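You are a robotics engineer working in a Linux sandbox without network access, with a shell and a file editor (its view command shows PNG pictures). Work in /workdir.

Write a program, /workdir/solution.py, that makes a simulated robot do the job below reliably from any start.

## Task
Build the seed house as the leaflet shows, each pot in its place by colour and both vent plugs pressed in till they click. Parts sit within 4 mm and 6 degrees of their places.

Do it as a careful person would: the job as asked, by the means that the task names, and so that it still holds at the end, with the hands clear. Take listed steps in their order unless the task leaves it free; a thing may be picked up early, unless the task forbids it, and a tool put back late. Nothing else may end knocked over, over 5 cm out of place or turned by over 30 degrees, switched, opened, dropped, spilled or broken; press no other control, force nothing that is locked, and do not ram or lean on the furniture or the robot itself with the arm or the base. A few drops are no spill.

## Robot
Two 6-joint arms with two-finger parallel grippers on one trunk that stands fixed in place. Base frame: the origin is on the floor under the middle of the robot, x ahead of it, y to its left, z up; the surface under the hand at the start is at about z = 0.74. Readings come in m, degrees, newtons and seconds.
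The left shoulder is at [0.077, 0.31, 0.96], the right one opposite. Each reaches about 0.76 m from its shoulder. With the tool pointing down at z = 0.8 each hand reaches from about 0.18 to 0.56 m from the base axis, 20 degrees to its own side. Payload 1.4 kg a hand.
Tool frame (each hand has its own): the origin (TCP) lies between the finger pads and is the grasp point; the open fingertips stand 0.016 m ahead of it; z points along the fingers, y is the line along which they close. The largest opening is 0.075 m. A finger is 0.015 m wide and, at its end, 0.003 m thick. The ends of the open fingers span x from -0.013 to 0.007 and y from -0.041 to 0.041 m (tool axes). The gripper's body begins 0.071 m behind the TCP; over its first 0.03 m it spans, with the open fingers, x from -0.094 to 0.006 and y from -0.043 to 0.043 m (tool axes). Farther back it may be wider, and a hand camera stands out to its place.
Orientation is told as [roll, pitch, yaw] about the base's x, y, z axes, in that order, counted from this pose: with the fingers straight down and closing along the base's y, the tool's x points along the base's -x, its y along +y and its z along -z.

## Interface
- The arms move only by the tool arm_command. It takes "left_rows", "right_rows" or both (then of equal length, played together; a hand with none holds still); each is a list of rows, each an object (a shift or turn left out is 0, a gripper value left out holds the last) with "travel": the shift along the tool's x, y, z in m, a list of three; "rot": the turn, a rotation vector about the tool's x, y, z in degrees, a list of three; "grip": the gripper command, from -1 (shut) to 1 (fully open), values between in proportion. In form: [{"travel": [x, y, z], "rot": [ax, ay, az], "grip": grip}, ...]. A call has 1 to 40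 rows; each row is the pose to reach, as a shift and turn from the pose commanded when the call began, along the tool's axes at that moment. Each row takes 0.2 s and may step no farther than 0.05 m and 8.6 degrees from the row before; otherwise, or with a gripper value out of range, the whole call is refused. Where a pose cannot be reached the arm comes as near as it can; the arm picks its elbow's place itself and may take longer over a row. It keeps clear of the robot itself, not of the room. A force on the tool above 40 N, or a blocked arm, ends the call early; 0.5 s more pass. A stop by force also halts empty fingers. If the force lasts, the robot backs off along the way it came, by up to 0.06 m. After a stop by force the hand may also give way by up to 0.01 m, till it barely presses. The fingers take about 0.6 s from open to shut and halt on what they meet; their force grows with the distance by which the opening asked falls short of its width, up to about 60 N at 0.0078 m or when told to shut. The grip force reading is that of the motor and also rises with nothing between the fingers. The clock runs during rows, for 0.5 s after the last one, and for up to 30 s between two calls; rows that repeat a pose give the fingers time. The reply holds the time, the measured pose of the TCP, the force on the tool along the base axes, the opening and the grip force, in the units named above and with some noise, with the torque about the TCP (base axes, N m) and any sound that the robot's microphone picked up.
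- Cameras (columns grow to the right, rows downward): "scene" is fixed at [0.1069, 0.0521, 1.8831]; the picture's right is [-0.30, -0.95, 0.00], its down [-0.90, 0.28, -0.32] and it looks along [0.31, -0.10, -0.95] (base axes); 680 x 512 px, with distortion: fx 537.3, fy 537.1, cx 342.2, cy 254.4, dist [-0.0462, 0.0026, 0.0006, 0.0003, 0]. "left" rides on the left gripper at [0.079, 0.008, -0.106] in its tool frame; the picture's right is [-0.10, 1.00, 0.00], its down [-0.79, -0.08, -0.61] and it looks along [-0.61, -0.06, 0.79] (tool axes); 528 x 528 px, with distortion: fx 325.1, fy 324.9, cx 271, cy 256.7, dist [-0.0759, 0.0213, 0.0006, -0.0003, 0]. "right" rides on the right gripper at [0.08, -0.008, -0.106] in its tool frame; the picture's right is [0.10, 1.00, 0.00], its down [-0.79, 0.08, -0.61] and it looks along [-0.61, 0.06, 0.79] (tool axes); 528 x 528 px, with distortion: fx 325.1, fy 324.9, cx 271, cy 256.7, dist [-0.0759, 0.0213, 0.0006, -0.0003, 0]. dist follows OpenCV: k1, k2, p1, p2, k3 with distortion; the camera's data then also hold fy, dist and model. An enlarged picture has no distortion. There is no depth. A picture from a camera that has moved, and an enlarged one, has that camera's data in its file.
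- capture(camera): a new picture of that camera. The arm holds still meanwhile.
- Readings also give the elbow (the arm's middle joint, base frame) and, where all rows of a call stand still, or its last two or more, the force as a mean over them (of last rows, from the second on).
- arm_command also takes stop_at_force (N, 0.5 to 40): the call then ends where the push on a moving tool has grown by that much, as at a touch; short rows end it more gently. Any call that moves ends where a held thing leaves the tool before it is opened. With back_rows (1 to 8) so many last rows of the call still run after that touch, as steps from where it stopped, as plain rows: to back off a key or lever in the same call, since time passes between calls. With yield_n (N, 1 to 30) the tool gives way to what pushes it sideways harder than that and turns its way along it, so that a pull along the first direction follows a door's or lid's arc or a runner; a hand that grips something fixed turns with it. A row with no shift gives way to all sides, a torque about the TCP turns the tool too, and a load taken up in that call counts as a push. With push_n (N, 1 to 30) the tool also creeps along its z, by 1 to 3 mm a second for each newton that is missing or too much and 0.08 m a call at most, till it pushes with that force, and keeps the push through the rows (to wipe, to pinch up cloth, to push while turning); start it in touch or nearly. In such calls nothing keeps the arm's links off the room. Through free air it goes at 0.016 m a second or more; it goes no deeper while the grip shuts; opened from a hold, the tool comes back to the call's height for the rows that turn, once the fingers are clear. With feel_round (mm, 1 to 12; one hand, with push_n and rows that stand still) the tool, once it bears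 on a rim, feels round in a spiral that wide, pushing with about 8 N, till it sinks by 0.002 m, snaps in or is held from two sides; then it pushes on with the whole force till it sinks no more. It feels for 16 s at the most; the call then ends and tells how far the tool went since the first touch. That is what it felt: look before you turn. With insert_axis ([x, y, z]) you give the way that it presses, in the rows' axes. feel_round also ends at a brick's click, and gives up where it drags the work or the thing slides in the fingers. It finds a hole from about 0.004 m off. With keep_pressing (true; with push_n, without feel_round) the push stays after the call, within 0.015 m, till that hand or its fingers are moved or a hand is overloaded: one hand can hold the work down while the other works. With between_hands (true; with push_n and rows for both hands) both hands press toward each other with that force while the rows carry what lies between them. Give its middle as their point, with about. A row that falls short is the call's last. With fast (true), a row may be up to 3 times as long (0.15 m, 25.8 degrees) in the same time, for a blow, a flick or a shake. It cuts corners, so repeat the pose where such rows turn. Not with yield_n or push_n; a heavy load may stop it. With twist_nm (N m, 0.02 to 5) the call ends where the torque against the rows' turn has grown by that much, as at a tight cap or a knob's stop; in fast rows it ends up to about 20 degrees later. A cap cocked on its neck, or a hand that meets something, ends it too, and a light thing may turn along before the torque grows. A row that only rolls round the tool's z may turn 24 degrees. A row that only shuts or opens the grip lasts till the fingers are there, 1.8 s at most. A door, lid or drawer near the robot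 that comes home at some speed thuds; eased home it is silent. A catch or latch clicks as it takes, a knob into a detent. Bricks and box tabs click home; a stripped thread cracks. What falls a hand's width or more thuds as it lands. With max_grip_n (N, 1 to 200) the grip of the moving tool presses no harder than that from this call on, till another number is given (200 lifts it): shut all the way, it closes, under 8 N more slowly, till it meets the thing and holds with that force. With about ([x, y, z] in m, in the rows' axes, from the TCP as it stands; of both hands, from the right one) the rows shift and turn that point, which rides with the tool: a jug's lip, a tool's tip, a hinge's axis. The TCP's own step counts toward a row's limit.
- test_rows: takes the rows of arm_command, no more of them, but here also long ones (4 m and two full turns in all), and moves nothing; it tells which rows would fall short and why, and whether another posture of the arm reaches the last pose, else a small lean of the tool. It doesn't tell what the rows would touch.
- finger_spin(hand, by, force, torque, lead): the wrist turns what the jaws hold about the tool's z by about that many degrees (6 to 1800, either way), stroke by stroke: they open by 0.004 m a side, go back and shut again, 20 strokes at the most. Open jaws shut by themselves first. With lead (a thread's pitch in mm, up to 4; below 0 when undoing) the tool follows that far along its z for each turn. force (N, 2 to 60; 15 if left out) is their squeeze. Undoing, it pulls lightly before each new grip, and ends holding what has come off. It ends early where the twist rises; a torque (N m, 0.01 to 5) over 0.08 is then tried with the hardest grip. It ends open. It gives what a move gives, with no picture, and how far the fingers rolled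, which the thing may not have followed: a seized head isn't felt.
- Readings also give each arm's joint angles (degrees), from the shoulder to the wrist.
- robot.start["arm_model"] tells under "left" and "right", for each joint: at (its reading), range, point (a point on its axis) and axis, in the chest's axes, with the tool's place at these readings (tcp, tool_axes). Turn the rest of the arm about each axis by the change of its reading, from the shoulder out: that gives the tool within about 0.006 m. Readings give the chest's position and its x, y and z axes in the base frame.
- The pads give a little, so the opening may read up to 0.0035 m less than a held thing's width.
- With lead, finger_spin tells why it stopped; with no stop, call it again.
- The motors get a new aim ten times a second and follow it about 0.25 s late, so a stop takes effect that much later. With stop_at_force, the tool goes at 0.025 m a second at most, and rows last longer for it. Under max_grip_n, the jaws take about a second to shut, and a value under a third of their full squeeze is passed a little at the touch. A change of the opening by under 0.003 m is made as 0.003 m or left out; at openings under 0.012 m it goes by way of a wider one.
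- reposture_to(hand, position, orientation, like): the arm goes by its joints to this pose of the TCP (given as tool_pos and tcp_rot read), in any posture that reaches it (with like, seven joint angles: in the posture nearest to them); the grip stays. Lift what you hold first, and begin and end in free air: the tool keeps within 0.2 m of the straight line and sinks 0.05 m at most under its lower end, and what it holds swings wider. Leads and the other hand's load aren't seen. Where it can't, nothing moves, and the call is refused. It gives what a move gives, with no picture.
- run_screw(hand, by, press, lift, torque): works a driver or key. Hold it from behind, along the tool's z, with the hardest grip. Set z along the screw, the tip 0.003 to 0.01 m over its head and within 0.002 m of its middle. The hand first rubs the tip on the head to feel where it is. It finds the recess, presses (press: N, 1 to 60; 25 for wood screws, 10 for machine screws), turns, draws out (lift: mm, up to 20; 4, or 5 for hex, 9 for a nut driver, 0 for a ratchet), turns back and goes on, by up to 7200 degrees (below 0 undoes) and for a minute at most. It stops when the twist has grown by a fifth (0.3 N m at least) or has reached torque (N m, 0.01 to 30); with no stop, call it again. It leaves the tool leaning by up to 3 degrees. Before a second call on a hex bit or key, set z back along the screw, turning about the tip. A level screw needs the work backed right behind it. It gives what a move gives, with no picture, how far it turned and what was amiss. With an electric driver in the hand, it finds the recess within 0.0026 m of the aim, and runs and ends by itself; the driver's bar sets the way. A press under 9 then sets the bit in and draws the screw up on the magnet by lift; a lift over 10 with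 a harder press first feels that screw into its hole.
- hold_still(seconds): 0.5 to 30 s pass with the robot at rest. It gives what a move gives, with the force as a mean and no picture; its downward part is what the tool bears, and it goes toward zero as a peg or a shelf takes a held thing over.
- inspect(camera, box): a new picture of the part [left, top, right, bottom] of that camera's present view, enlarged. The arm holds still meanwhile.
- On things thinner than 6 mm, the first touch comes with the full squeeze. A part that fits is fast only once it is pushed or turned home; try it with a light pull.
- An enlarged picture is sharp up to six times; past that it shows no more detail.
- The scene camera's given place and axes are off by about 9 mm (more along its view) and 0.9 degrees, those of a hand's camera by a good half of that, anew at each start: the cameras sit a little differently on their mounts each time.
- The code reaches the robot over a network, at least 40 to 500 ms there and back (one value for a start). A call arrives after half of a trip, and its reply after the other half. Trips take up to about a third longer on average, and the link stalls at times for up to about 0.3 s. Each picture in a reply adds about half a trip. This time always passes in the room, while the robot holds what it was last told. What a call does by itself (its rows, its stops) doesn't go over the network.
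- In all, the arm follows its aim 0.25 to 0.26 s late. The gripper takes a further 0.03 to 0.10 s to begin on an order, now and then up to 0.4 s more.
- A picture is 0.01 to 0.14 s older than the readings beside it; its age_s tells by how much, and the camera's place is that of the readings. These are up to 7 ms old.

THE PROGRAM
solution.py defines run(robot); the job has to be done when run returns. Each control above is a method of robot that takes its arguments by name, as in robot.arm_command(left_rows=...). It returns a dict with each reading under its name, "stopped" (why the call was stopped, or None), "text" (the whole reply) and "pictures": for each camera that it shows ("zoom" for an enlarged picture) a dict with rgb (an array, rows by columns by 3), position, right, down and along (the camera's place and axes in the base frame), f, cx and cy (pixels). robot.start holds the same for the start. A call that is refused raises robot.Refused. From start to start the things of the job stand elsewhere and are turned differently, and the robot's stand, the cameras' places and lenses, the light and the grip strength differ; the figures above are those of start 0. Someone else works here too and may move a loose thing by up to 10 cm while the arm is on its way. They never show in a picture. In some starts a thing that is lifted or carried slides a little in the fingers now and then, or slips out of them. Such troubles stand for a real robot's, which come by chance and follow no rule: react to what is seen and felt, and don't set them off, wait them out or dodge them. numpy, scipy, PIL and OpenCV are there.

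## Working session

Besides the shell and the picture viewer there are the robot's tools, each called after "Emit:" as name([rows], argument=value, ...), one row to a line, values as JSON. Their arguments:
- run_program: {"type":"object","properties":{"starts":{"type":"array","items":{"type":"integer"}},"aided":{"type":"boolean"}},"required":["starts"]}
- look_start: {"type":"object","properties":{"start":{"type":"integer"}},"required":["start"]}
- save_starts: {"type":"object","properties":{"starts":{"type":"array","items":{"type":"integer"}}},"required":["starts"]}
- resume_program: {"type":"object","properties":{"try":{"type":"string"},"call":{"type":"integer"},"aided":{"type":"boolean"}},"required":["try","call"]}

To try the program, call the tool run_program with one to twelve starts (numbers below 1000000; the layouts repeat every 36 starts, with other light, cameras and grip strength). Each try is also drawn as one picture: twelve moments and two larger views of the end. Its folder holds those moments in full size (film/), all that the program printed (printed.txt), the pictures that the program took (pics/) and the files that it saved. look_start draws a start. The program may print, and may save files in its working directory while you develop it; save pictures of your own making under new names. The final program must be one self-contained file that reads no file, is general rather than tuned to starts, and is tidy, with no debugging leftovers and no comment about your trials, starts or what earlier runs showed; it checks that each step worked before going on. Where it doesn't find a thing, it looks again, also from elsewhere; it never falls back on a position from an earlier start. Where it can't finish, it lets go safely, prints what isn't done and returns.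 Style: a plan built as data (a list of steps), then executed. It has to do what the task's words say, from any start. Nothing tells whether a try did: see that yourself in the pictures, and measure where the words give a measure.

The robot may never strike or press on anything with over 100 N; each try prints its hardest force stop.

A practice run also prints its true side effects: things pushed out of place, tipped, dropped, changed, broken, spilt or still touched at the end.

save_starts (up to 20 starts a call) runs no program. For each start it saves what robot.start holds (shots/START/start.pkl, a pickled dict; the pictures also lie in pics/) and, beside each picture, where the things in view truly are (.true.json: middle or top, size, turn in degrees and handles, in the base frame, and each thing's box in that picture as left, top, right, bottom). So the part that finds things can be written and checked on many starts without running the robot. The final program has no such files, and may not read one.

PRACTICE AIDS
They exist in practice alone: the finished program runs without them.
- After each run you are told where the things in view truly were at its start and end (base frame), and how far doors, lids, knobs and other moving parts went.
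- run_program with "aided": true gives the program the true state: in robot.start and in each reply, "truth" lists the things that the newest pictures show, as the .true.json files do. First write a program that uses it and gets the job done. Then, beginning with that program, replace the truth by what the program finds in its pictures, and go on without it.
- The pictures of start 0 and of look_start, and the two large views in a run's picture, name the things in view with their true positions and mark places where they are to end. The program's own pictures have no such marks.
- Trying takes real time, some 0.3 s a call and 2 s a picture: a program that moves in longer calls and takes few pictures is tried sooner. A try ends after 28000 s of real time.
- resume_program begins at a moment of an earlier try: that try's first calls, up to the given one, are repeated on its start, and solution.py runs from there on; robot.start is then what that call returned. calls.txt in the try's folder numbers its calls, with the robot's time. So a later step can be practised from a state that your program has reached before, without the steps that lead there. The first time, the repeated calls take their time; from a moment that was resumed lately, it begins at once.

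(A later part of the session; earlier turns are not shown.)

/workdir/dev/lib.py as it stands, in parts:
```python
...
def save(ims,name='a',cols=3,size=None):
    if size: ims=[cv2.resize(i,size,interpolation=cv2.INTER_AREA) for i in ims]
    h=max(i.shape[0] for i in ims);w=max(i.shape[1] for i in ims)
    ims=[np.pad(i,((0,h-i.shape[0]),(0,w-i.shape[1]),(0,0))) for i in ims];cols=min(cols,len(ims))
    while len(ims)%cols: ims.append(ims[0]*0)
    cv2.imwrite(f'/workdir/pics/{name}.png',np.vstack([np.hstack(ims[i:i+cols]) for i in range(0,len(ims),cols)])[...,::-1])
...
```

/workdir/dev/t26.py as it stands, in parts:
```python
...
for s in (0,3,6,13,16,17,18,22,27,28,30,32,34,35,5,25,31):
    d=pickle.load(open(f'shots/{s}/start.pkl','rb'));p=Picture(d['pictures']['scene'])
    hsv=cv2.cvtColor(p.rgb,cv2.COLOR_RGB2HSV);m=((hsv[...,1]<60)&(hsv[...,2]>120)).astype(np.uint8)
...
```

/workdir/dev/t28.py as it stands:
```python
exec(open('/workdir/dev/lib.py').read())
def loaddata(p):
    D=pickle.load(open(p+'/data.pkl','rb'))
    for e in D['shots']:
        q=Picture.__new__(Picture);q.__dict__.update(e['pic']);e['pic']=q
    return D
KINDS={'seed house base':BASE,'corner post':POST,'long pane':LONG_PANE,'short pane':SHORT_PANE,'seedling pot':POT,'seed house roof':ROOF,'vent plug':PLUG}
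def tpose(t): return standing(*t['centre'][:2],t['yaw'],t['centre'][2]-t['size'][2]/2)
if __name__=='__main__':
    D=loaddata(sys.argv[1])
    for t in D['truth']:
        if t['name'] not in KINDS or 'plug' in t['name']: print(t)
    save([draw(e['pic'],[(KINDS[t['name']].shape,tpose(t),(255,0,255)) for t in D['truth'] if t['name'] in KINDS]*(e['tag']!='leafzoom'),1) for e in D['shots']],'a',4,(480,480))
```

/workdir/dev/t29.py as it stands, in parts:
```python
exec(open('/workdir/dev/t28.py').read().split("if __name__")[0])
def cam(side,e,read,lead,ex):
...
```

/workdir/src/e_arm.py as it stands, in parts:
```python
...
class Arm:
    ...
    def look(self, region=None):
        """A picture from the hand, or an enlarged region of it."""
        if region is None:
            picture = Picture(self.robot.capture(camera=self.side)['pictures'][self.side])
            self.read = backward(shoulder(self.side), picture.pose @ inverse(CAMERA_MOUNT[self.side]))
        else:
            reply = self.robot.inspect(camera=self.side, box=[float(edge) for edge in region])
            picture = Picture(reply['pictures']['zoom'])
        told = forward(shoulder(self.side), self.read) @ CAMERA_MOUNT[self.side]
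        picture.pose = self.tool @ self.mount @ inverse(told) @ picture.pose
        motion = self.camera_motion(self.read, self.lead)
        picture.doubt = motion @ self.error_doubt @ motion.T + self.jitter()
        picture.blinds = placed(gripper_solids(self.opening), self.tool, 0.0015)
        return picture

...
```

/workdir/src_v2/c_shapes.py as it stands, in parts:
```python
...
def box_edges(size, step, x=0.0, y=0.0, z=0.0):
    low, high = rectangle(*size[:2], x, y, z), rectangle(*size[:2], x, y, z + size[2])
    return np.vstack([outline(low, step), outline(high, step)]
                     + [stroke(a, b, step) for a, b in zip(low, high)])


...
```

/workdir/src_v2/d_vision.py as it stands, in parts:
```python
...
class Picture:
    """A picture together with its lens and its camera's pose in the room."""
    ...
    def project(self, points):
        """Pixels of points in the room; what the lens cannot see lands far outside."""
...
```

Emit:
run_program(starts=[12,13,14,15,16,17,18,19,20,21,22,23], aided=true)

```text
start 12: the program ran to its end; ended at 105 s after 50 calls; force stops 0; side effects: none; picture: runs/031_start12/film.png
truly, at the start (base frame, m): seed house base middle [0.358, 0.001, 0.754], turned -90.0 degrees; seedling pot middle [0.207, 0.155, 0.763], turned 63.0 degrees; seedling pot middle [0.371, 0.18, 0.763], turned -43.0 degrees; seedling pot middle [0.185, 0.26, 0.763], turned -68.0 degrees; seedling pot middle [0.371, 0.256, 0.763], turned 51.0 degrees; seedling pot middle [0.257, 0.255, 0.763], turned 89.0 degrees; seedling pot middle [0.292, 0.179, 0.763], turned 156.0 degrees; corner post middle [0.42, -0.386, 0.808], turned -56.0 degrees; corner post middle [0.463, -0.357, 0.808], turned -56.0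 degrees; corner post middle [0.377, -0.415, 0.808], turned -56.0 degrees; corner post middle [0.334, -0.444, 0.808], turned -56.0 degrees; long pane middle [0.355, -0.281, 0.796], turned 0.0 degrees; long pane middle [0.355, -0.245, 0.796], turned 0.0 degrees; short pane middle [0.355, -0.209, 0.796], turned 0.0 degrees; short pane middle [0.355, -0.173, 0.796], turned 0.0 degrees; seed house roof middle [0.261, 0.432, 0.758], turned 86.0 degrees
truly, at the end (base frame, m): seed house base middle [0.358, 0.001, 0.754], turned -90.0 degrees; seedling pot middle [0.207, 0.155, 0.763], turned 63.0 degrees; seedling pot middle [0.371, 0.18, 0.763], turned -43.0 degrees; seedling pot middle [0.185, 0.26, 0.763], turned -68.0 degrees; seedling pot middle [0.371, 0.256, 0.763], turned 51.0 degrees; seedling pot middle [0.257, 0.255, 0.763], turned 89.0 degrees; seedling pot middle [0.292, 0.179, 0.763], turned 156.0 degrees; corner post middle [0.42, -0.386, 0.808], turned -56.0 degrees; corner post middle [0.463, -0.357, 0.808], turned -56.0 degrees; corner post middle [0.377, -0.415, 0.808], turned -56.0 degrees; corner post middle [0.334, -0.444, 0.808], turned -56.0 degrees; long pane middle [0.355, -0.281, 0.796], turned 0.0 degrees; long pane middle [0.355, -0.245, 0.796], turned 0.0 degrees; short pane middle [0.355, -0.209, 0.796], turned 0.0 degrees; short pane middle [0.355, -0.173, 0.796], turned 0.0 degrees; seed house roof middle [0.261, 0.432, 0.758], turned 86.0 degrees
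base L [-0.1 -0.1  0.   0.   0.   0.3] 39

start 13: the program ran to its end; ended at 100 s after 51 calls; force stops 0; side effects: none; picture: runs/031_start13/film.png
truly, at the start (base frame, m): seed house base middle [0.324, 0.095, 0.754], turned 94.0 degrees; seedling pot middle [0.285, 0.295, 0.763], turned -24.0 degrees; seedling pot middle [0.566, 0.238, 0.763], turned 42.0 degrees; seedling pot middle [0.282, 0.443, 0.763], turned -38.0 degrees; seedling pot middle [0.494, 0.353, 0.763], turned 59.0 degrees; seedling pot middle [0.488, 0.264, 0.763], turned 75.0 degrees; seedling pot middle [0.377, 0.322, 0.763], turned 154.0 degrees; corner post middle [0.374, -0.239, 0.808], turned -90.0 degrees; corner post middle [0.426, -0.239, 0.808], turned -90.0 degrees; corner post middle [0.322, -0.238, 0.808], turned -90.0 degrees; corner post middle [0.27, -0.238, 0.808], turned -90.0 degrees; long pane middle [0.513, -0.133, 0.796], turned -8.0 degrees; long pane middle [0.519, -0.097, 0.796], turned -8.0 degrees; short pane middle [0.524, -0.062, 0.796], turned -8.0 degrees; short pane middle [0.529, -0.026, 0.796], turned -8.0 degrees; seed house roof middle [0.495, 0.606, 0.758], turned 33.0 degrees
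truly, at the end (base frame, m): seed house base middle [0.324, 0.095, 0.754], turned 94.0 degrees; seedling pot middle [0.285, 0.295, 0.763], turned -24.0 degrees; seedling pot middle [0.566, 0.238, 0.763], turned 42.0 degrees; seedling pot middle [0.282, 0.443, 0.763], turned -38.0 degrees; seedling pot middle [0.494, 0.353, 0.763], turned 59.0 degrees; seedling pot middle [0.488, 0.264, 0.763], turned 75.0 degrees; seedling pot middle [0.377, 0.322, 0.763], turned 154.0 degrees; corner post middle [0.374, -0.239, 0.808], turned -90.0 degrees; corner post middle [0.426, -0.239, 0.808], turned -90.0 degrees; corner post middle [0.322, -0.238, 0.808], turned -90.0 degrees; corner post middle [0.27, -0.238, 0.808], turned -90.0 degrees; long pane middle [0.513, -0.133, 0.796], turned -8.0 degrees; long pane middle [0.519, -0.097, 0.796], turned -8.0 degrees; short pane middle [0.524, -0.062, 0.796], turned -8.0 degrees; short pane middle [0.529, -0.026, 0.796], turned -8.0 degrees; seed house roof middle [0.495, 0.606, 0.758], turned 33.0 degrees
  ! 16 arm_command None ['right hand out of reach, approached as far as the arm can: row 4 (row 4: the arm would meet the other arm; short by 0.018 m and 2.0 degrees)'] {}
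base L [-2.7  0.9  0.   0.   0.  -0.3] 40

start 14: the program ran to its end; ended at 105 s after 51 calls; force stops 0; side effects: none; picture: runs/031_start14/film.png
truly, at the start (base frame, m): seed house base middle [0.432, -0.007, 0.754], turned -85.0 degrees; seedling pot middle [0.237, 0.091, 0.763], turned 66.0 degrees; seedling pot middle [0.421, 0.18, 0.763], turned -43.0 degrees; seedling pot middle [0.264, 0.165, 0.763], turned 1.0 degrees; seedling pot middle [0.386, 0.289, 0.763], turned 43.0 degrees; seedling pot middle [0.24, 0.273, 0.763], turned 168.0 degrees; seedling pot middle [0.336, 0.175, 0.763], turned 148.0 degrees; corner post middle [0.47, -0.369, 0.808], turned -83.0 degrees; corner post middle [0.522, -0.362, 0.808], turned -83.0 degrees; corner post middle [0.418, -0.375, 0.808], turned -83.0 degrees; corner post middle [0.367, -0.382, 0.808], turned -83.0 degrees; long pane middle [0.433, -0.295, 0.796], turned 3.0 degrees; long pane middle [0.431, -0.259, 0.796], turned 3.0 degrees; short pane middle [0.429, -0.223, 0.796], turned 3.0 degrees; short pane middle [0.427, -0.187, 0.796], turned 3.0 degrees; seed house roof middle [0.58, 0.41, 0.758], turned -175.0 degrees
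truly, at the end (base frame, m): seed house base middle [0.432, -0.007, 0.754], turned -85.0 degrees; seedling pot middle [0.237, 0.091, 0.763], turned 66.0 degrees; seedling pot middle [0.421, 0.18, 0.763], turned -43.0 degrees; seedling pot middle [0.264, 0.165, 0.763], turned 1.0 degrees; seedling pot middle [0.386, 0.289, 0.763], turned 43.0 degrees; seedling pot middle [0.24, 0.273, 0.763], turned 168.0 degrees; seedling pot middle [0.336, 0.175, 0.763], turned 148.0 degrees; corner post middle [0.47, -0.369, 0.808], turned -83.0 degrees; corner post middle [0.522, -0.362, 0.808], turned -83.0 degrees; corner post middle [0.418, -0.375, 0.808], turned -83.0 degrees; corner post middle [0.367, -0.382, 0.808], turned -83.0 degrees; long pane middle [0.433, -0.295, 0.796], turned 3.0 degrees; long pane middle [0.431, -0.259, 0.796], turned 3.0 degrees; short pane middle [0.429, -0.223, 0.796], turned 3.0 degrees; short pane middle [0.427, -0.187, 0.796], turned 3.0 degrees; seed house roof middle [0.58, 0.41, 0.758], turned -175.0 degrees
base L [ 1.2  1.7  0.   0.   0.  -0.2] 40

start 15: the program ran to its end; ended at 95 s after 49 calls; force stops 0; side effects: none; picture: runs/031_start15/film.png
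truly, at the start (base frame, m): seed house base middle [0.536, 0.06, 0.754], turned -5.0 degrees; seedling pot middle [0.401, 0.215, 0.763], turned -71.0 degrees; seedling pot middle [0.638, 0.223, 0.763], turned -67.0 degrees; seedling pot middle [0.393, 0.309, 0.763], turned -14.0 degrees; seedling pot middle [0.61, 0.305, 0.763], turned 57.0 degrees; seedling pot middle [0.504, 0.302, 0.763], turned 96.0 degrees; seedling pot middle [0.495, 0.23, 0.763], turned 173.0 degrees; corner post middle [0.522, -0.361, 0.808], turned -96.0 degrees; corner post middle [0.574, -0.367, 0.808], turned -96.0 degrees; corner post middle [0.47, -0.355, 0.808], turned -96.0 degrees; corner post middle [0.419, -0.349, 0.808], turned -96.0 degrees; long pane middle [0.473, -0.232, 0.796], turned 19.0 degrees; long pane middle [0.461, -0.198, 0.796], turned 19.0 degrees; short pane middle [0.449, -0.164, 0.796], turned 19.0 degrees; short pane middle [0.438, -0.13, 0.796], turned 19.0 degrees; seed house roof middle [0.585, 0.515, 0.758], turned -52.0 degrees
truly, at the end (base frame, m): seed house base middle [0.536, 0.06, 0.754], turned -5.0 degrees; seedling pot middle [0.401, 0.215, 0.763], turned -71.0 degrees; seedling pot middle [0.638, 0.223, 0.763], turned -67.0 degrees; seedling pot middle [0.393, 0.309, 0.763], turned -14.0 degrees; seedling pot middle [0.61, 0.305, 0.763], turned 57.0 degrees; seedling pot middle [0.504, 0.302, 0.763], turned 96.0 degrees; seedling pot middle [0.495, 0.23, 0.763], turned 173.0 degrees; corner post middle [0.522, -0.361, 0.808], turned -96.0 degrees; corner post middle [0.574, -0.367, 0.808], turned -96.0 degrees; corner post middle [0.47, -0.355, 0.808], turned -96.0 degrees; corner post middle [0.419, -0.349, 0.808], turned -96.0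 degrees; long pane middle [0.473, -0.232, 0.796], turned 19.0 degrees; long pane middle [0.461, -0.198, 0.796], turned 19.0 degrees; short pane middle [0.449, -0.164, 0.796], turned 19.0 degrees; short pane middle [0.438, -0.13, 0.796], turned 19.0 degrees; seed house roof middle [0.585, 0.515, 0.758], turned -52.0 degrees
base L [-0.8  1.1  0.   0.   0.   0.4] 38

start 16: the program ran to its end; ended at 127 s after 51 calls; force stops 0; side effects: none; picture: runs/031_start16/film.png
truly, at the start (base frame, m): seed house base middle [0.5, -0.011, 0.754], turned -15.0 degrees; seedling pot middle [0.294, 0.136, 0.763], turned -155.0 degrees; seedling pot middle [0.496, 0.171, 0.763], turned -48.0 degrees; seedling pot middle [0.323, 0.288, 0.763], turned -165.0 degrees; seedling pot middle [0.466, 0.258, 0.763], turned 53.0 degrees; seedling pot middle [0.393, 0.256, 0.763], turned 98.0 degrees; seedling pot middle [0.412, 0.176, 0.763], turned 149.0 degrees; corner post middle [0.51, -0.414, 0.808], turned -102.0 degrees; corner post middle [0.561, -0.425, 0.808], turned -102.0 degrees; corner post middle [0.459, -0.403, 0.808], turned -102.0 degrees; corner post middle [0.409, -0.392, 0.808], turned -102.0 degrees; long pane middle [0.445, -0.288, 0.796], turned 4.0 degrees; long pane middle [0.442, -0.252, 0.796], turned 4.0 degrees; short pane middle [0.439, -0.216, 0.796], turned 4.0 degrees; short pane middle [0.437, -0.18, 0.796], turned 4.0 degrees; seed house roof middle [0.437, 0.436, 0.758], turned -3.0 degrees
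truly, at the end (base frame, m): seed house base middle [0.5, -0.011, 0.754], turned -15.0 degrees; seedling pot middle [0.294, 0.136, 0.763], turned -155.0 degrees; seedling pot middle [0.496, 0.171, 0.763], turned -48.0 degrees; seedling pot middle [0.323, 0.288, 0.763], turned -165.0 degrees; seedling pot middle [0.466, 0.258, 0.763], turned 53.0 degrees; seedling pot middle [0.393, 0.256, 0.763], turned 98.0 degrees; seedling pot middle [0.412, 0.176, 0.763], turned 149.0 degrees; corner post middle [0.51, -0.414, 0.808], turned -102.0 degrees; corner post middle [0.561, -0.425, 0.808], turned -102.0 degrees; corner post middle [0.459, -0.403, 0.808], turned -102.0 degrees; corner post middle [0.409, -0.392, 0.808], turned -102.0 degrees; long pane middle [0.445, -0.288, 0.796], turned 4.0 degrees; long pane middle [0.442, -0.252, 0.796], turned 4.0 degrees; short pane middle [0.439, -0.216, 0.796], turned 4.0 degrees; short pane middle [0.437, -0.18, 0.796], turned 4.0 degrees; seed house roof middle [0.437, 0.436, 0.758], turned -3.0 degrees
base L [-0.7  0.4  0.   0.   0.  -0.3] 40

start 17: the program ran to its end; ended at 120 s after 51 calls; force stops 0; side effects: none; picture: runs/031_start17/film.png
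truly, at the start (base frame, m): seed house base middle [0.309, -0.035, 0.754], turned 179.0 degrees; seedling pot middle [0.245, 0.172, 0.763], turned 178.0 degrees; seedling pot middle [0.507, 0.082, 0.763], turned -40.0 degrees; seedling pot middle [0.232, 0.278, 0.763], turned 84.0 degrees; seedling pot middle [0.504, 0.192, 0.763], turned 107.0 degrees; seedling pot middle [0.45, 0.309, 0.763], turned 96.0 degrees; seedling pot middle [0.315, 0.159, 0.763], turned -4.0 degrees; corner post middle [0.429, -0.385, 0.808], turned -100.0 degrees; corner post middle [0.48, -0.394, 0.808], turned -100.0 degrees; corner post middle [0.377, -0.376, 0.808], turned -100.0 degrees; corner post middle [0.326, -0.368, 0.808], turned -100.0 degrees; long pane middle [0.472, -0.3, 0.796], turned -2.0 degrees; long pane middle [0.473, -0.264, 0.796], turned -2.0 degrees; short pane middle [0.474, -0.228, 0.796], turned -2.0 degrees; short pane middle [0.476, -0.192, 0.796], turned -2.0 degrees; seed house roof middle [0.346, 0.489, 0.758], turned -10.0 degrees
truly, at the end (base frame, m): seed house base middle [0.309, -0.035, 0.754], turned 179.0 degrees; seedling pot middle [0.245, 0.172, 0.763], turned 178.0 degrees; seedling pot middle [0.507, 0.082, 0.763], turned -40.0 degrees; seedling pot middle [0.232, 0.278, 0.763], turned 84.0 degrees; seedling pot middle [0.504, 0.192, 0.763], turned 107.0 degrees; seedling pot middle [0.45, 0.309, 0.763], turned 96.0 degrees; seedling pot middle [0.315, 0.159, 0.763], turned -4.0 degrees; corner post middle [0.429, -0.385, 0.808], turned -100.0 degrees; corner post middle [0.48, -0.394, 0.808], turned -100.0 degrees; corner post middle [0.377, -0.376, 0.808], turned -100.0 degrees; corner post middle [0.326, -0.368, 0.808], turned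 -100.0 degrees; long pane middle [0.472, -0.3, 0.796], turned -2.0 degrees; long pane middle [0.473, -0.264, 0.796], turned -2.0 degrees; short pane middle [0.474, -0.228, 0.796], turned -2.0 degrees; short pane middle [0.476, -0.192, 0.796], turned -2.0 degrees; seed house roof middle [0.346, 0.489, 0.758], turned -10.0 degrees
base L [1.8 0.2 0.  0.  0.  0.3] 40

start 18: the program ran to its end; ended at 116 s after 50 calls; force stops 0; side effects: none; picture: runs/031_start18/film.png
truly, at the start (base frame, m): seed house base middle [0.494, 0.136, 0.754], turned -89.0 degrees; seedling pot middle [0.302, 0.24, 0.763], turned 129.0 degrees; seedling pot middle [0.445, 0.313, 0.763], turned -33.0 degrees; seedling pot middle [0.381, 0.555, 0.763], turned -166.0 degrees; seedling pot middle [0.524, 0.336, 0.763], turned 32.0 degrees; seedling pot middle [0.377, 0.415, 0.763], turned 150.0 degrees; seedling pot middle [0.362, 0.319, 0.763], turned -97.0 degrees; corner post middle [0.55, -0.272, 0.808], turned -114.0 degrees; corner post middle [0.597, -0.294, 0.808], turned -114.0 degrees; corner post middle [0.502, -0.251, 0.808], turned -114.0 degrees; corner post middle [0.455, -0.229, 0.808], turned -114.0 degrees; long pane middle [0.452, -0.145, 0.796], turned -3.0 degrees; long pane middle [0.453, -0.109, 0.796], turned -3.0 degrees; short pane middle [0.455, -0.073, 0.796], turned -3.0 degrees; short pane middle [0.457, -0.037, 0.796], turned -3.0 degrees; seed house roof middle [0.581, 0.607, 0.758], turned 56.0 degrees
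truly, at the end (base frame, m): seed house base middle [0.494, 0.136, 0.754], turned -89.0 degrees; seedling pot middle [0.302, 0.24, 0.763], turned 129.0 degrees; seedling pot middle [0.445, 0.313, 0.763], turned -33.0 degrees; seedling pot middle [0.381, 0.555, 0.763], turned -166.0 degrees; seedling pot middle [0.524, 0.336, 0.763], turned 32.0 degrees; seedling pot middle [0.377, 0.415, 0.763], turned 150.0 degrees; seedling pot middle [0.362, 0.319, 0.763], turned -97.0 degrees; corner post middle [0.55, -0.272, 0.808], turned -114.0 degrees; corner post middle [0.597, -0.294, 0.808], turned -114.0 degrees; corner post middle [0.502, -0.251, 0.808], turned -114.0 degrees; corner post middle [0.455, -0.229, 0.808], turned -114.0 degrees; long pane middle [0.452, -0.145, 0.796], turned -3.0 degrees; long pane middle [0.453, -0.109, 0.796], turned -3.0 degrees; short pane middle [0.455, -0.073, 0.796], turned -3.0 degrees; short pane middle [0.457, -0.037, 0.796], turned -3.0 degrees; seed house roof middle [0.581, 0.607, 0.758], turned 56.0 degrees
base L [-0.6 -0.9  0.   0.   0.   0.4] 39

start 19: the program ran to its end; ended at 112 s after 50 calls; force stops 0; side effects: none; picture: runs/031_start19/film.png
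truly, at the start (base frame, m): seed house base middle [0.445, 0.155, 0.754], turned 9.0 degrees; seedling pot middle [0.263, 0.257, 0.763], turned 171.0 degrees; seedling pot middle [0.491, 0.311, 0.763], turned -180.0 degrees; seedling pot middle [0.27, 0.449, 0.763], turned -152.0 degrees; seedling pot middle [0.426, 0.385, 0.763], turned 53.0 degrees; seedling pot middle [0.344, 0.42, 0.763], turned 173.0 degrees; seedling pot middle [0.343, 0.336, 0.763], turned 131.0 degrees; corner post middle [0.518, -0.254, 0.808], turned -79.0 degrees; corner post middle [0.569, -0.245, 0.808], turned -79.0 degrees; corner post middle [0.467, -0.264, 0.808], turned -79.0 degrees; corner post middle [0.416, -0.274, 0.808], turned -79.0 degrees; long pane middle [0.383, -0.119, 0.796], turned 17.0 degrees; long pane middle [0.372, -0.084, 0.796], turned 17.0 degrees; short pane middle [0.362, -0.05, 0.796], turned 17.0 degrees; short pane middle [0.351, -0.016, 0.796], turned 17.0 degrees; seed house roof middle [0.505, 0.637, 0.758], turned 118.0 degrees
truly, at the end (base frame, m): seed house base middle [0.445, 0.155, 0.754], turned 9.0 degrees; seedling pot middle [0.263, 0.257, 0.763], turned 171.0 degrees; seedling pot middle [0.491, 0.311, 0.763], turned -180.0 degrees; seedling pot middle [0.27, 0.449, 0.763], turned -152.0 degrees; seedling pot middle [0.426, 0.385, 0.763], turned 53.0 degrees; seedling pot middle [0.344, 0.42, 0.763], turned 173.0 degrees; seedling pot middle [0.343, 0.336, 0.763], turned 131.0 degrees; corner post middle [0.518, -0.254, 0.808], turned -79.0 degrees; corner post middle [0.569, -0.245, 0.808], turned -79.0 degrees; corner post middle [0.467, -0.264, 0.808], turned -79.0 degrees; corner post middle [0.416, -0.274, 0.808], turned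 -79.0 degrees; long pane middle [0.383, -0.119, 0.796], turned 17.0 degrees; long pane middle [0.372, -0.084, 0.796], turned 17.0 degrees; short pane middle [0.362, -0.05, 0.796], turned 17.0 degrees; short pane middle [0.351, -0.016, 0.796], turned 17.0 degrees; seed house roof middle [0.505, 0.637, 0.758], turned 118.0 degrees
base L [-2.   0.7  0.   0.   0.   0.1] 39

start 20: the program ran to its end; ended at 109 s after 49 calls; force stops 0; side effects: none; picture: runs/031_start20/film.png
truly, at the start (base frame, m): seed house base middle [0.457, 0.088, 0.754], turned -2.0 degrees; seedling pot middle [0.36, 0.361, 0.763], turned -155.0 degrees; seedling pot middle [0.466, 0.253, 0.763], turned -12.0 degrees; seedling pot middle [0.299, 0.275, 0.763], turned -142.0 degrees; seedling pot middle [0.469, 0.378, 0.763], turned 28.0 degrees; seedling pot middle [0.376, 0.446, 0.763], turned -113.0 degrees; seedling pot middle [0.388, 0.265, 0.763], turned 149.0 degrees; corner post middle [0.567, -0.32, 0.808], turned -115.0 degrees; corner post middle [0.614, -0.342, 0.808], turned -115.0 degrees; corner post middle [0.52, -0.298, 0.808], turned -115.0 degrees; corner post middle [0.473, -0.276, 0.808], turned -115.0 degrees; long pane middle [0.44, -0.182, 0.796], turned -6.0 degrees; long pane middle [0.445, -0.146, 0.796], turned -6.0 degrees; short pane middle [0.449, -0.11, 0.796], turned -6.0 degrees; short pane middle [0.453, -0.075, 0.796], turned -6.0 degrees; seed house roof middle [0.588, 0.6, 0.758], turned 147.0 degrees
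truly, at the end (base frame, m): seed house base middle [0.457, 0.088, 0.754], turned -2.0 degrees; seedling pot middle [0.36, 0.361, 0.763], turned -155.0 degrees; seedling pot middle [0.466, 0.253, 0.763], turned -12.0 degrees; seedling pot middle [0.299, 0.275, 0.763], turned -142.0 degrees; seedling pot middle [0.469, 0.378, 0.763], turned 28.0 degrees; seedling pot middle [0.376, 0.446, 0.763], turned -113.0 degrees; seedling pot middle [0.388, 0.265, 0.763], turned 149.0 degrees; corner post middle [0.567, -0.32, 0.808], turned -115.0 degrees; corner post middle [0.614, -0.342, 0.808], turned -115.0 degrees; corner post middle [0.52, -0.298, 0.808], turned -115.0 degrees; corner post middle [0.473, -0.276, 0.808], turned -115.0 degrees; long pane middle [0.44, -0.182, 0.796], turned -6.0 degrees; long pane middle [0.445, -0.146, 0.796], turned -6.0 degrees; short pane middle [0.449, -0.11, 0.796], turned -6.0 degrees; short pane middle [0.453, -0.075, 0.796], turned -6.0 degrees; seed house roof middle [0.588, 0.6, 0.758], turned 147.0 degrees
base L [-1.7  1.5  0.   0.   0.  -0.3] 38

start 21: the program ran to its end; ended at 112 s after 49 calls; force stops 0; side effects: none; picture: runs/031_start21/film.png
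truly, at the start (base frame, m): seed house base middle [0.282, 0.041, 0.754], turned 11.0 degrees; seedling pot middle [0.49, 0.105, 0.763], turned -16.0 degrees; seedling pot middle [0.226, 0.396, 0.763], turned 138.0 degrees; seedling pot middle [0.366, 0.313, 0.763], turned 74.0 degrees; seedling pot middle [0.258, 0.317, 0.763], turned 112.0 degrees; seedling pot middle [0.402, 0.227, 0.763], turned 156.0 degrees; corner post middle [0.454, -0.348, 0.808], turned -73.0 degrees; corner post middle [0.503, -0.333, 0.808], turned -73.0 degrees; corner post middle [0.404, -0.363, 0.808], turned -73.0 degrees; corner post middle [0.354, -0.378, 0.808], turned -73.0 degrees; long pane middle [0.389, -0.232, 0.796], turned -2.0 degrees; long pane middle [0.39, -0.196, 0.796], turned -2.0 degrees; short pane middle [0.391, -0.16, 0.796], turned -2.0 degrees; short pane middle [0.392, -0.124, 0.796], turned -2.0 degrees; seed house roof middle [0.464, 0.503, 0.758], turned -45.0 degrees; vent plug middle [0.477, 0.177, 0.752], turned -143.0 degrees
truly, at the end (base frame, m): seed house base middle [0.282, 0.041, 0.754], turned 11.0 degrees; seedling pot middle [0.208, 0.237, 0.763], turned -67.0 degrees; seedling pot middle [0.49, 0.105, 0.763], turned -16.0 degrees; seedling pot middle [0.226, 0.396, 0.763], turned 138.0 degrees; seedling pot middle [0.366, 0.313, 0.763], turned 74.0 degrees; seedling pot middle [0.258, 0.317, 0.763], turned 112.0 degrees; seedling pot middle [0.402, 0.227, 0.763], turned 156.0 degrees; corner post middle [0.454, -0.348, 0.808], turned -73.0 degrees; corner post middle [0.503, -0.333, 0.808], turned -73.0 degrees; corner post middle [0.404, -0.363, 0.808], turned -73.0 degrees; corner post middle [0.354, -0.378, 0.808], turned -73.0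 degrees; long pane middle [0.389, -0.232, 0.796], turned -2.0 degrees; long pane middle [0.39, -0.196, 0.796], turned -2.0 degrees; short pane middle [0.391, -0.16, 0.796], turned -2.0 degrees; short pane middle [0.392, -0.124, 0.796], turned -2.0 degrees; seed house roof middle [0.464, 0.503, 0.758], turned -45.0 degrees
base L [-2.3  1.3  0.   0.   0.  -0.7] 38

start 22: the program ran to its end; ended at 115 s after 50 calls; force stops 0; side effects: none; picture: runs/031_start22/film.png
truly, at the start (base frame, m): seed house base middle [0.464, 0.088, 0.754], turned -176.0 degrees; seedling pot middle [0.274, 0.198, 0.763], turned -107.0 degrees; seedling pot middle [0.505, 0.236, 0.763], turned -90.0 degrees; seedling pot middle [0.278, 0.355, 0.763], turned -30.0 degrees; seedling pot middle [0.47, 0.36, 0.763], turned 25.0 degrees; seedling pot middle [0.38, 0.38, 0.763], turned 105.0 degrees; seedling pot middle [0.346, 0.288, 0.763], turned 177.0 degrees; corner post middle [0.495, -0.301, 0.808], turned -99.0 degrees; corner post middle [0.547, -0.309, 0.808], turned -99.0 degrees; corner post middle [0.444, -0.293, 0.808], turned -99.0 degrees; corner post middle [0.393, -0.285, 0.808], turned -99.0 degrees; long pane middle [0.442, -0.2, 0.796], turned -1.0 degrees; long pane middle [0.442, -0.164, 0.796], turned -1.0 degrees; short pane middle [0.443, -0.128, 0.796], turned -1.0 degrees; short pane middle [0.444, -0.092, 0.796], turned -1.0 degrees; seed house roof middle [0.532, 0.571, 0.758], turned 135.0 degrees
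truly, at the end (base frame, m): seed house base middle [0.464, 0.088, 0.754], turned -176.0 degrees; seedling pot middle [0.274, 0.198, 0.763], turned -107.0 degrees; seedling pot middle [0.505, 0.236, 0.763], turned -90.0 degrees; seedling pot middle [0.278, 0.355, 0.763], turned -30.0 degrees; seedling pot middle [0.47, 0.36, 0.763], turned 25.0 degrees; seedling pot middle [0.38, 0.38, 0.763], turned 105.0 degrees; seedling pot middle [0.346, 0.288, 0.763], turned 177.0 degrees; corner post middle [0.495, -0.301, 0.808], turned -99.0 degrees; corner post middle [0.547, -0.309, 0.808], turned -99.0 degrees; corner post middle [0.444, -0.293, 0.808], turned -99.0 degrees; corner post middle [0.393, -0.285, 0.808], turned -99.0 degrees; long pane middle [0.442, -0.2, 0.796], turned -1.0 degrees; long pane middle [0.442, -0.164, 0.796], turned -1.0 degrees; short pane middle [0.443, -0.128, 0.796], turned -1.0 degrees; short pane middle [0.444, -0.092, 0.796], turned -1.0 degrees; seed house roof middle [0.532, 0.571, 0.758], turned 135.0 degrees
base L [ 0.  -0.   0.   0.   0.   0.5] 39

start 23: the program ran to its end; ended at 125 s after 50 calls; force stops 0; side effects: none; picture: runs/031_start23/film.png
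truly, at the start (base frame, m): seed house base middle [0.503, -0.016, 0.754], turned -90.0 degrees; seedling pot middle [0.354, 0.0, 0.763], turned -35.0 degrees; seedling pot middle [0.559, 0.182, 0.763], turned -22.0 degrees; seedling pot middle [0.337, 0.23, 0.763], turned -150.0 degrees; seedling pot middle [0.518, 0.29, 0.763], turned 61.0 degrees; seedling pot middle [0.441, 0.293, 0.763], turned 74.0 degrees; seedling pot middle [0.412, 0.19, 0.763], turned 1.0 degrees; corner post middle [0.494, -0.383, 0.808], turned -82.0 degrees; corner post middle [0.546, -0.376, 0.808], turned -82.0 degrees; corner post middle [0.443, -0.391, 0.808], turned -82.0 degrees; corner post middle [0.391, -0.398, 0.808], turned -82.0 degrees; long pane middle [0.534, -0.292, 0.796], turned -3.0 degrees; long pane middle [0.536, -0.256, 0.796], turned -3.0 degrees; short pane middle [0.538, -0.22, 0.796], turned -3.0 degrees; short pane middle [0.539, -0.184, 0.796], turned -3.0 degrees; seed house roof middle [0.496, 0.501, 0.758], turned 44.0 degrees
truly, at the end (base frame, m): seed house base middle [0.503, -0.016, 0.754], turned -90.0 degrees; seedling pot middle [0.354, 0.0, 0.763], turned -35.0 degrees; seedling pot middle [0.559, 0.182, 0.763], turned -22.0 degrees; seedling pot middle [0.337, 0.23, 0.763], turned -150.0 degrees; seedling pot middle [0.518, 0.29, 0.763], turned 61.0 degrees; seedling pot middle [0.441, 0.293, 0.763], turned 74.0 degrees; seedling pot middle [0.412, 0.19, 0.763], turned 1.0 degrees; corner post middle [0.494, -0.383, 0.808], turned -82.0 degrees; corner post middle [0.546, -0.376, 0.808], turned -82.0 degrees; corner post middle [0.443, -0.391, 0.808], turned -82.0 degrees; corner post middle [0.391, -0.398, 0.808], turned -82.0 degrees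; long pane middle [0.534, -0.292, 0.796], turned -3.0 degrees; long pane middle [0.536, -0.256, 0.796], turned -3.0 degrees; short pane middle [0.538, -0.22, 0.796], turned -3.0 degrees; short pane middle [0.539, -0.184, 0.796], turned -3.0 degrees; seed house roof middle [0.496, 0.501, 0.758], turned 44.0 degrees
base L [-0.4  0.6  0.   0.   0.   0.3] 39
```

```bash
cd /workdir && cat > dev/t33.py <<'E'
exec(open('/workdir/dev/t28.py').read().split("if __name__")[0])
ims=[]
for s in range(36):
    ps=glob.glob(f'runs/03[01]_start{s}')
    if ps:
        z=[e['pic'] for e in loaddata(ps[0])['shots'] if e['tag']=='leafzoom']
        im=z[0].rgb if z else np.zeros((10,10,3),'u1')
    else:
        p=Picture(pickle.load(open(f'shots/{s}/start.pkl','rb'))['pictures']['scene']);u=p.project(box_edges((.26,.7,.26),.1,.76,.07,.74)[:,:3])
        m=np.zeros(p.rgb.shape[:2],'u1');cv2.fillConvexPoly(m,cv2.convexHull(u.astype('i4')),1)
        hsv=cv2.cvtColor(p.rgb,cv2.COLOR_RGB2HSV);m&=((hsv[...,1]<50)&(hsv[...,2]>110)).astype('u1');m=cv2.morphologyEx(m,cv2.MORPH_OPEN,np.ones((3,3)))
        n,lab,st,_=cv2.connectedComponentsWithStats(cv2.dilate(m,np.ones((7,7))));x,y,w,h=st[1+np.argmax(st[1:,4]),:4];im=p.rgb[y:y+h,x:x+w]
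    im=cv2.resize(im,(330,250),interpolation=cv2.INTER_CUBIC if im.shape[1]<330 else cv2.INTER_AREA);cv2.putText(im,str(s),(4,240),0,.7,(255,0,255),2);ims.append(im)
save(ims,'a',6)
E
python3 dev/t33.py
```

```text
(no output)
```

View /workdir/pics/a.png

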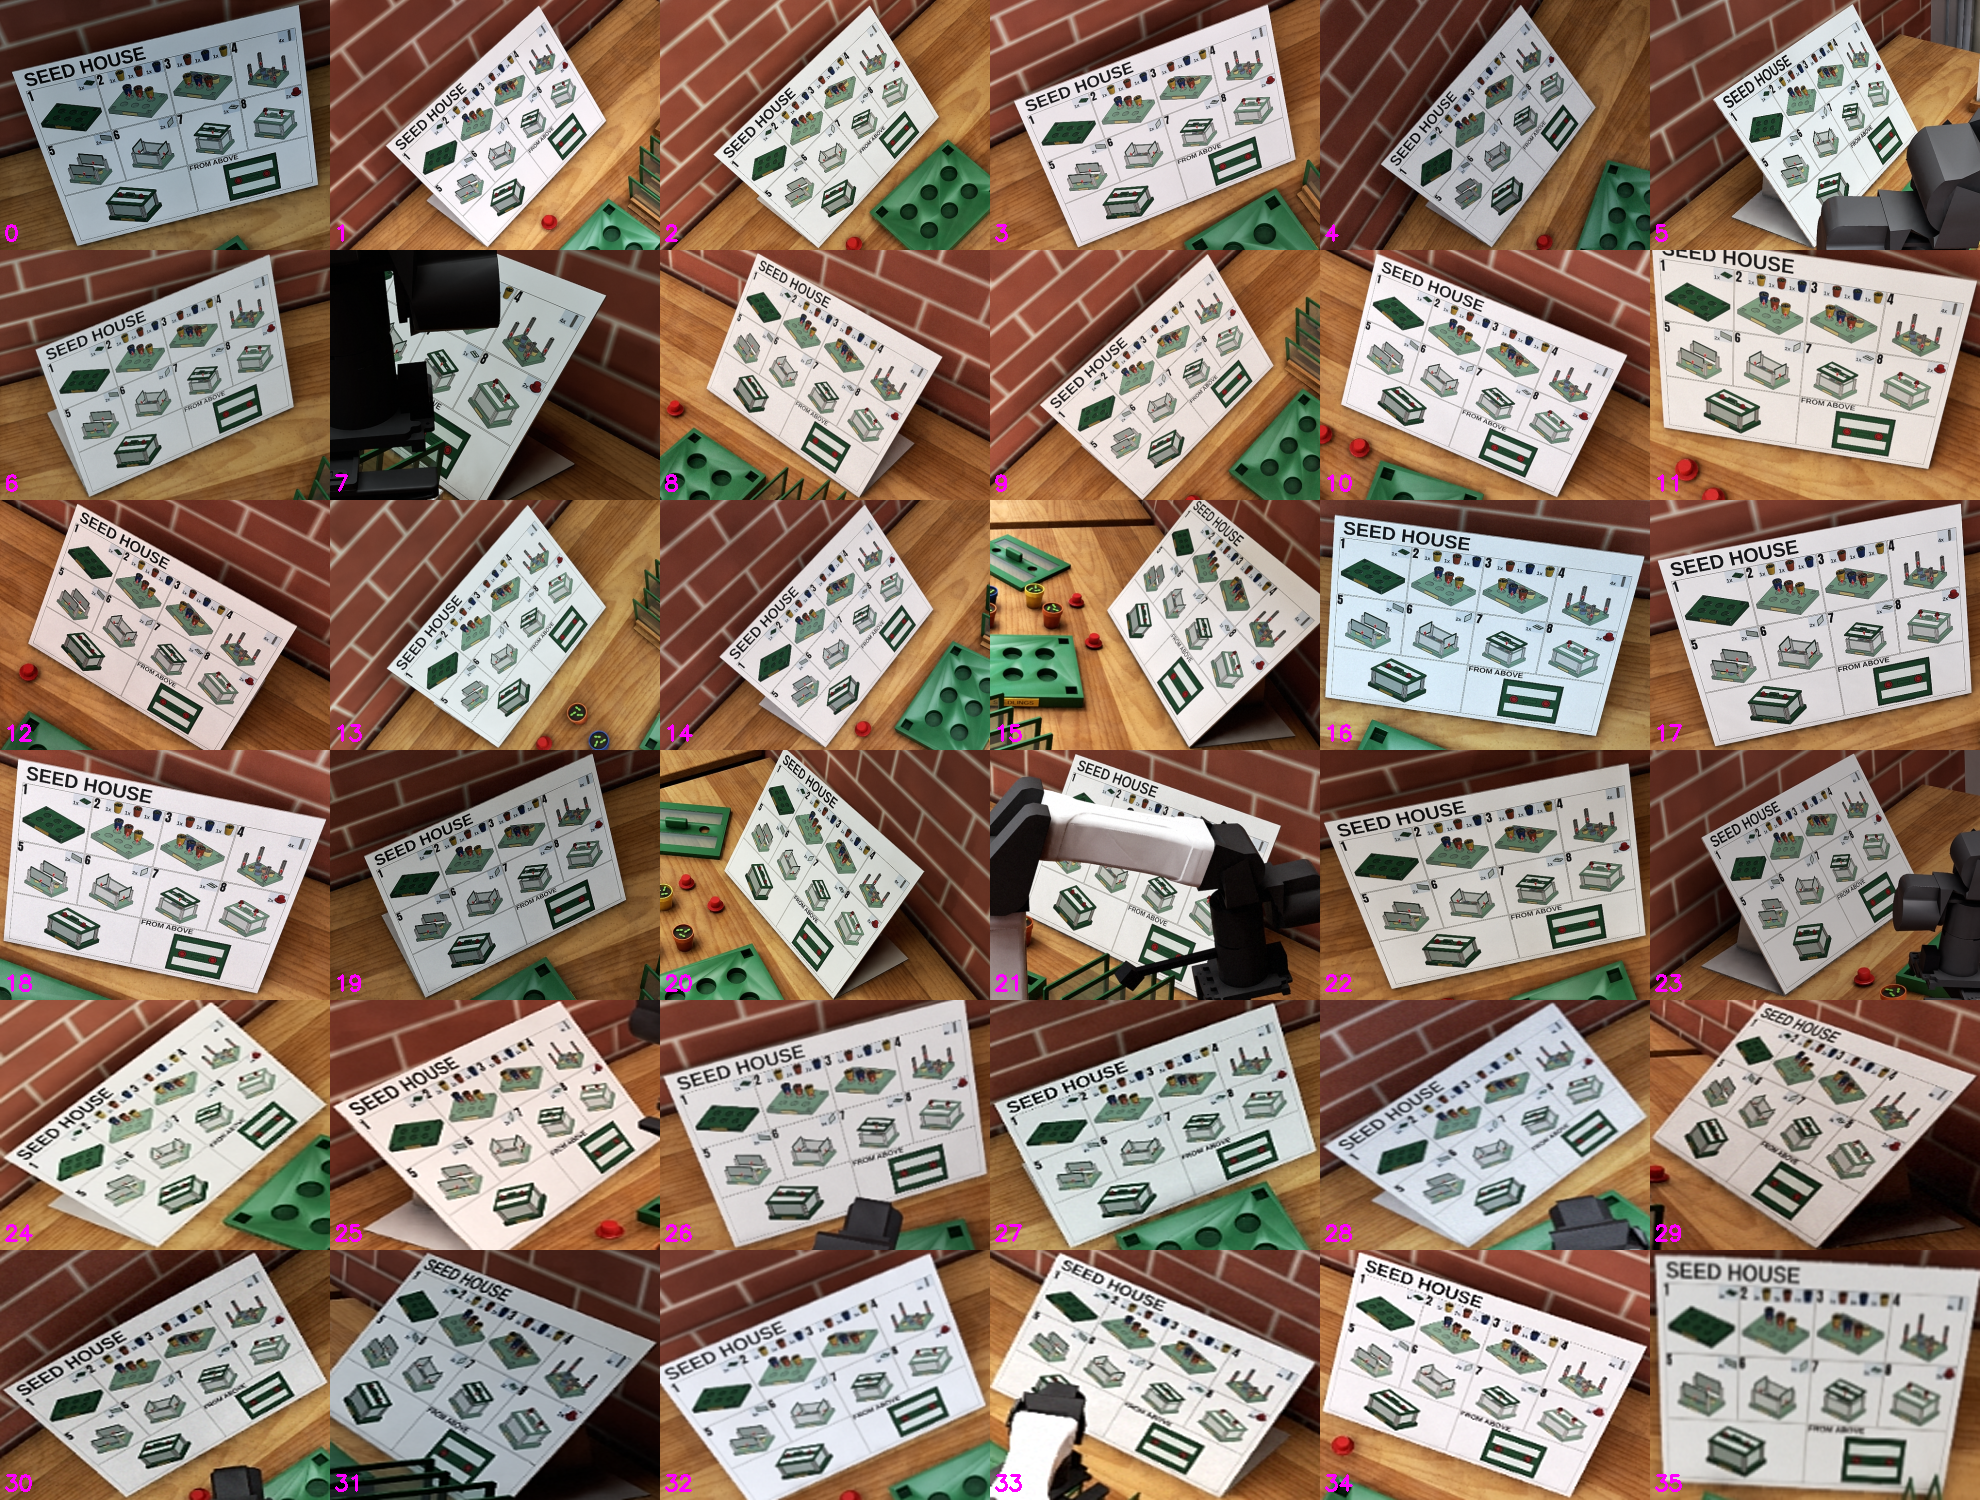

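```bash
cd /workdir && cat > dev/t34.py <<'E'
exec(open('/workdir/dev/t28.py').read().split("if __name__")[0])
def classes(rgb):
    hsv=cv2.cvtColor(cv2.GaussianBlur(rgb,(0,0),.8),cv2.COLOR_RGB2HSV).astype(int);h,s,v=hsv[...,0],hsv[...,1],hsv[...,2]
    return dict(green=(h>35)&(h<95)&(s>60)&(v>12),sprout=(h>30)&(h<58)&(s>90)&(v>60),red=((h<5)|(h>172))&(s>170)&(v>50),white=(s<60)&(v>90),dark=v<60,wood=(h>=11)&(h<25)&(s>70)&(v>60))
cols=dict(dark=(40,40,40),wood=(150,110,60),green=(0,160,0),sprout=(200,255,0),red=(255,0,0),white=(255,255,255))
ims=[];rng=np.random.default_rng(int(sys.argv[1]))
for p in rng.permutation(sorted(glob.glob('runs/03[01]_start*')))[:10]:
    D=loaddata(p);e=[e for e in D['shots'] if e['tag']=='survey'][rng.integers(8)];rgb=e['pic'].rgb;m=np.full_like(rgb,(0,0,200));C=classes(rgb)
    for k,c in cols.items(): m[C[k]]=c
    ims+=[rgb[:400],m[:400]]
save(ims,'a',4,(480,364))
E
python3 dev/t34.py 1
```

```text
(no output)
```

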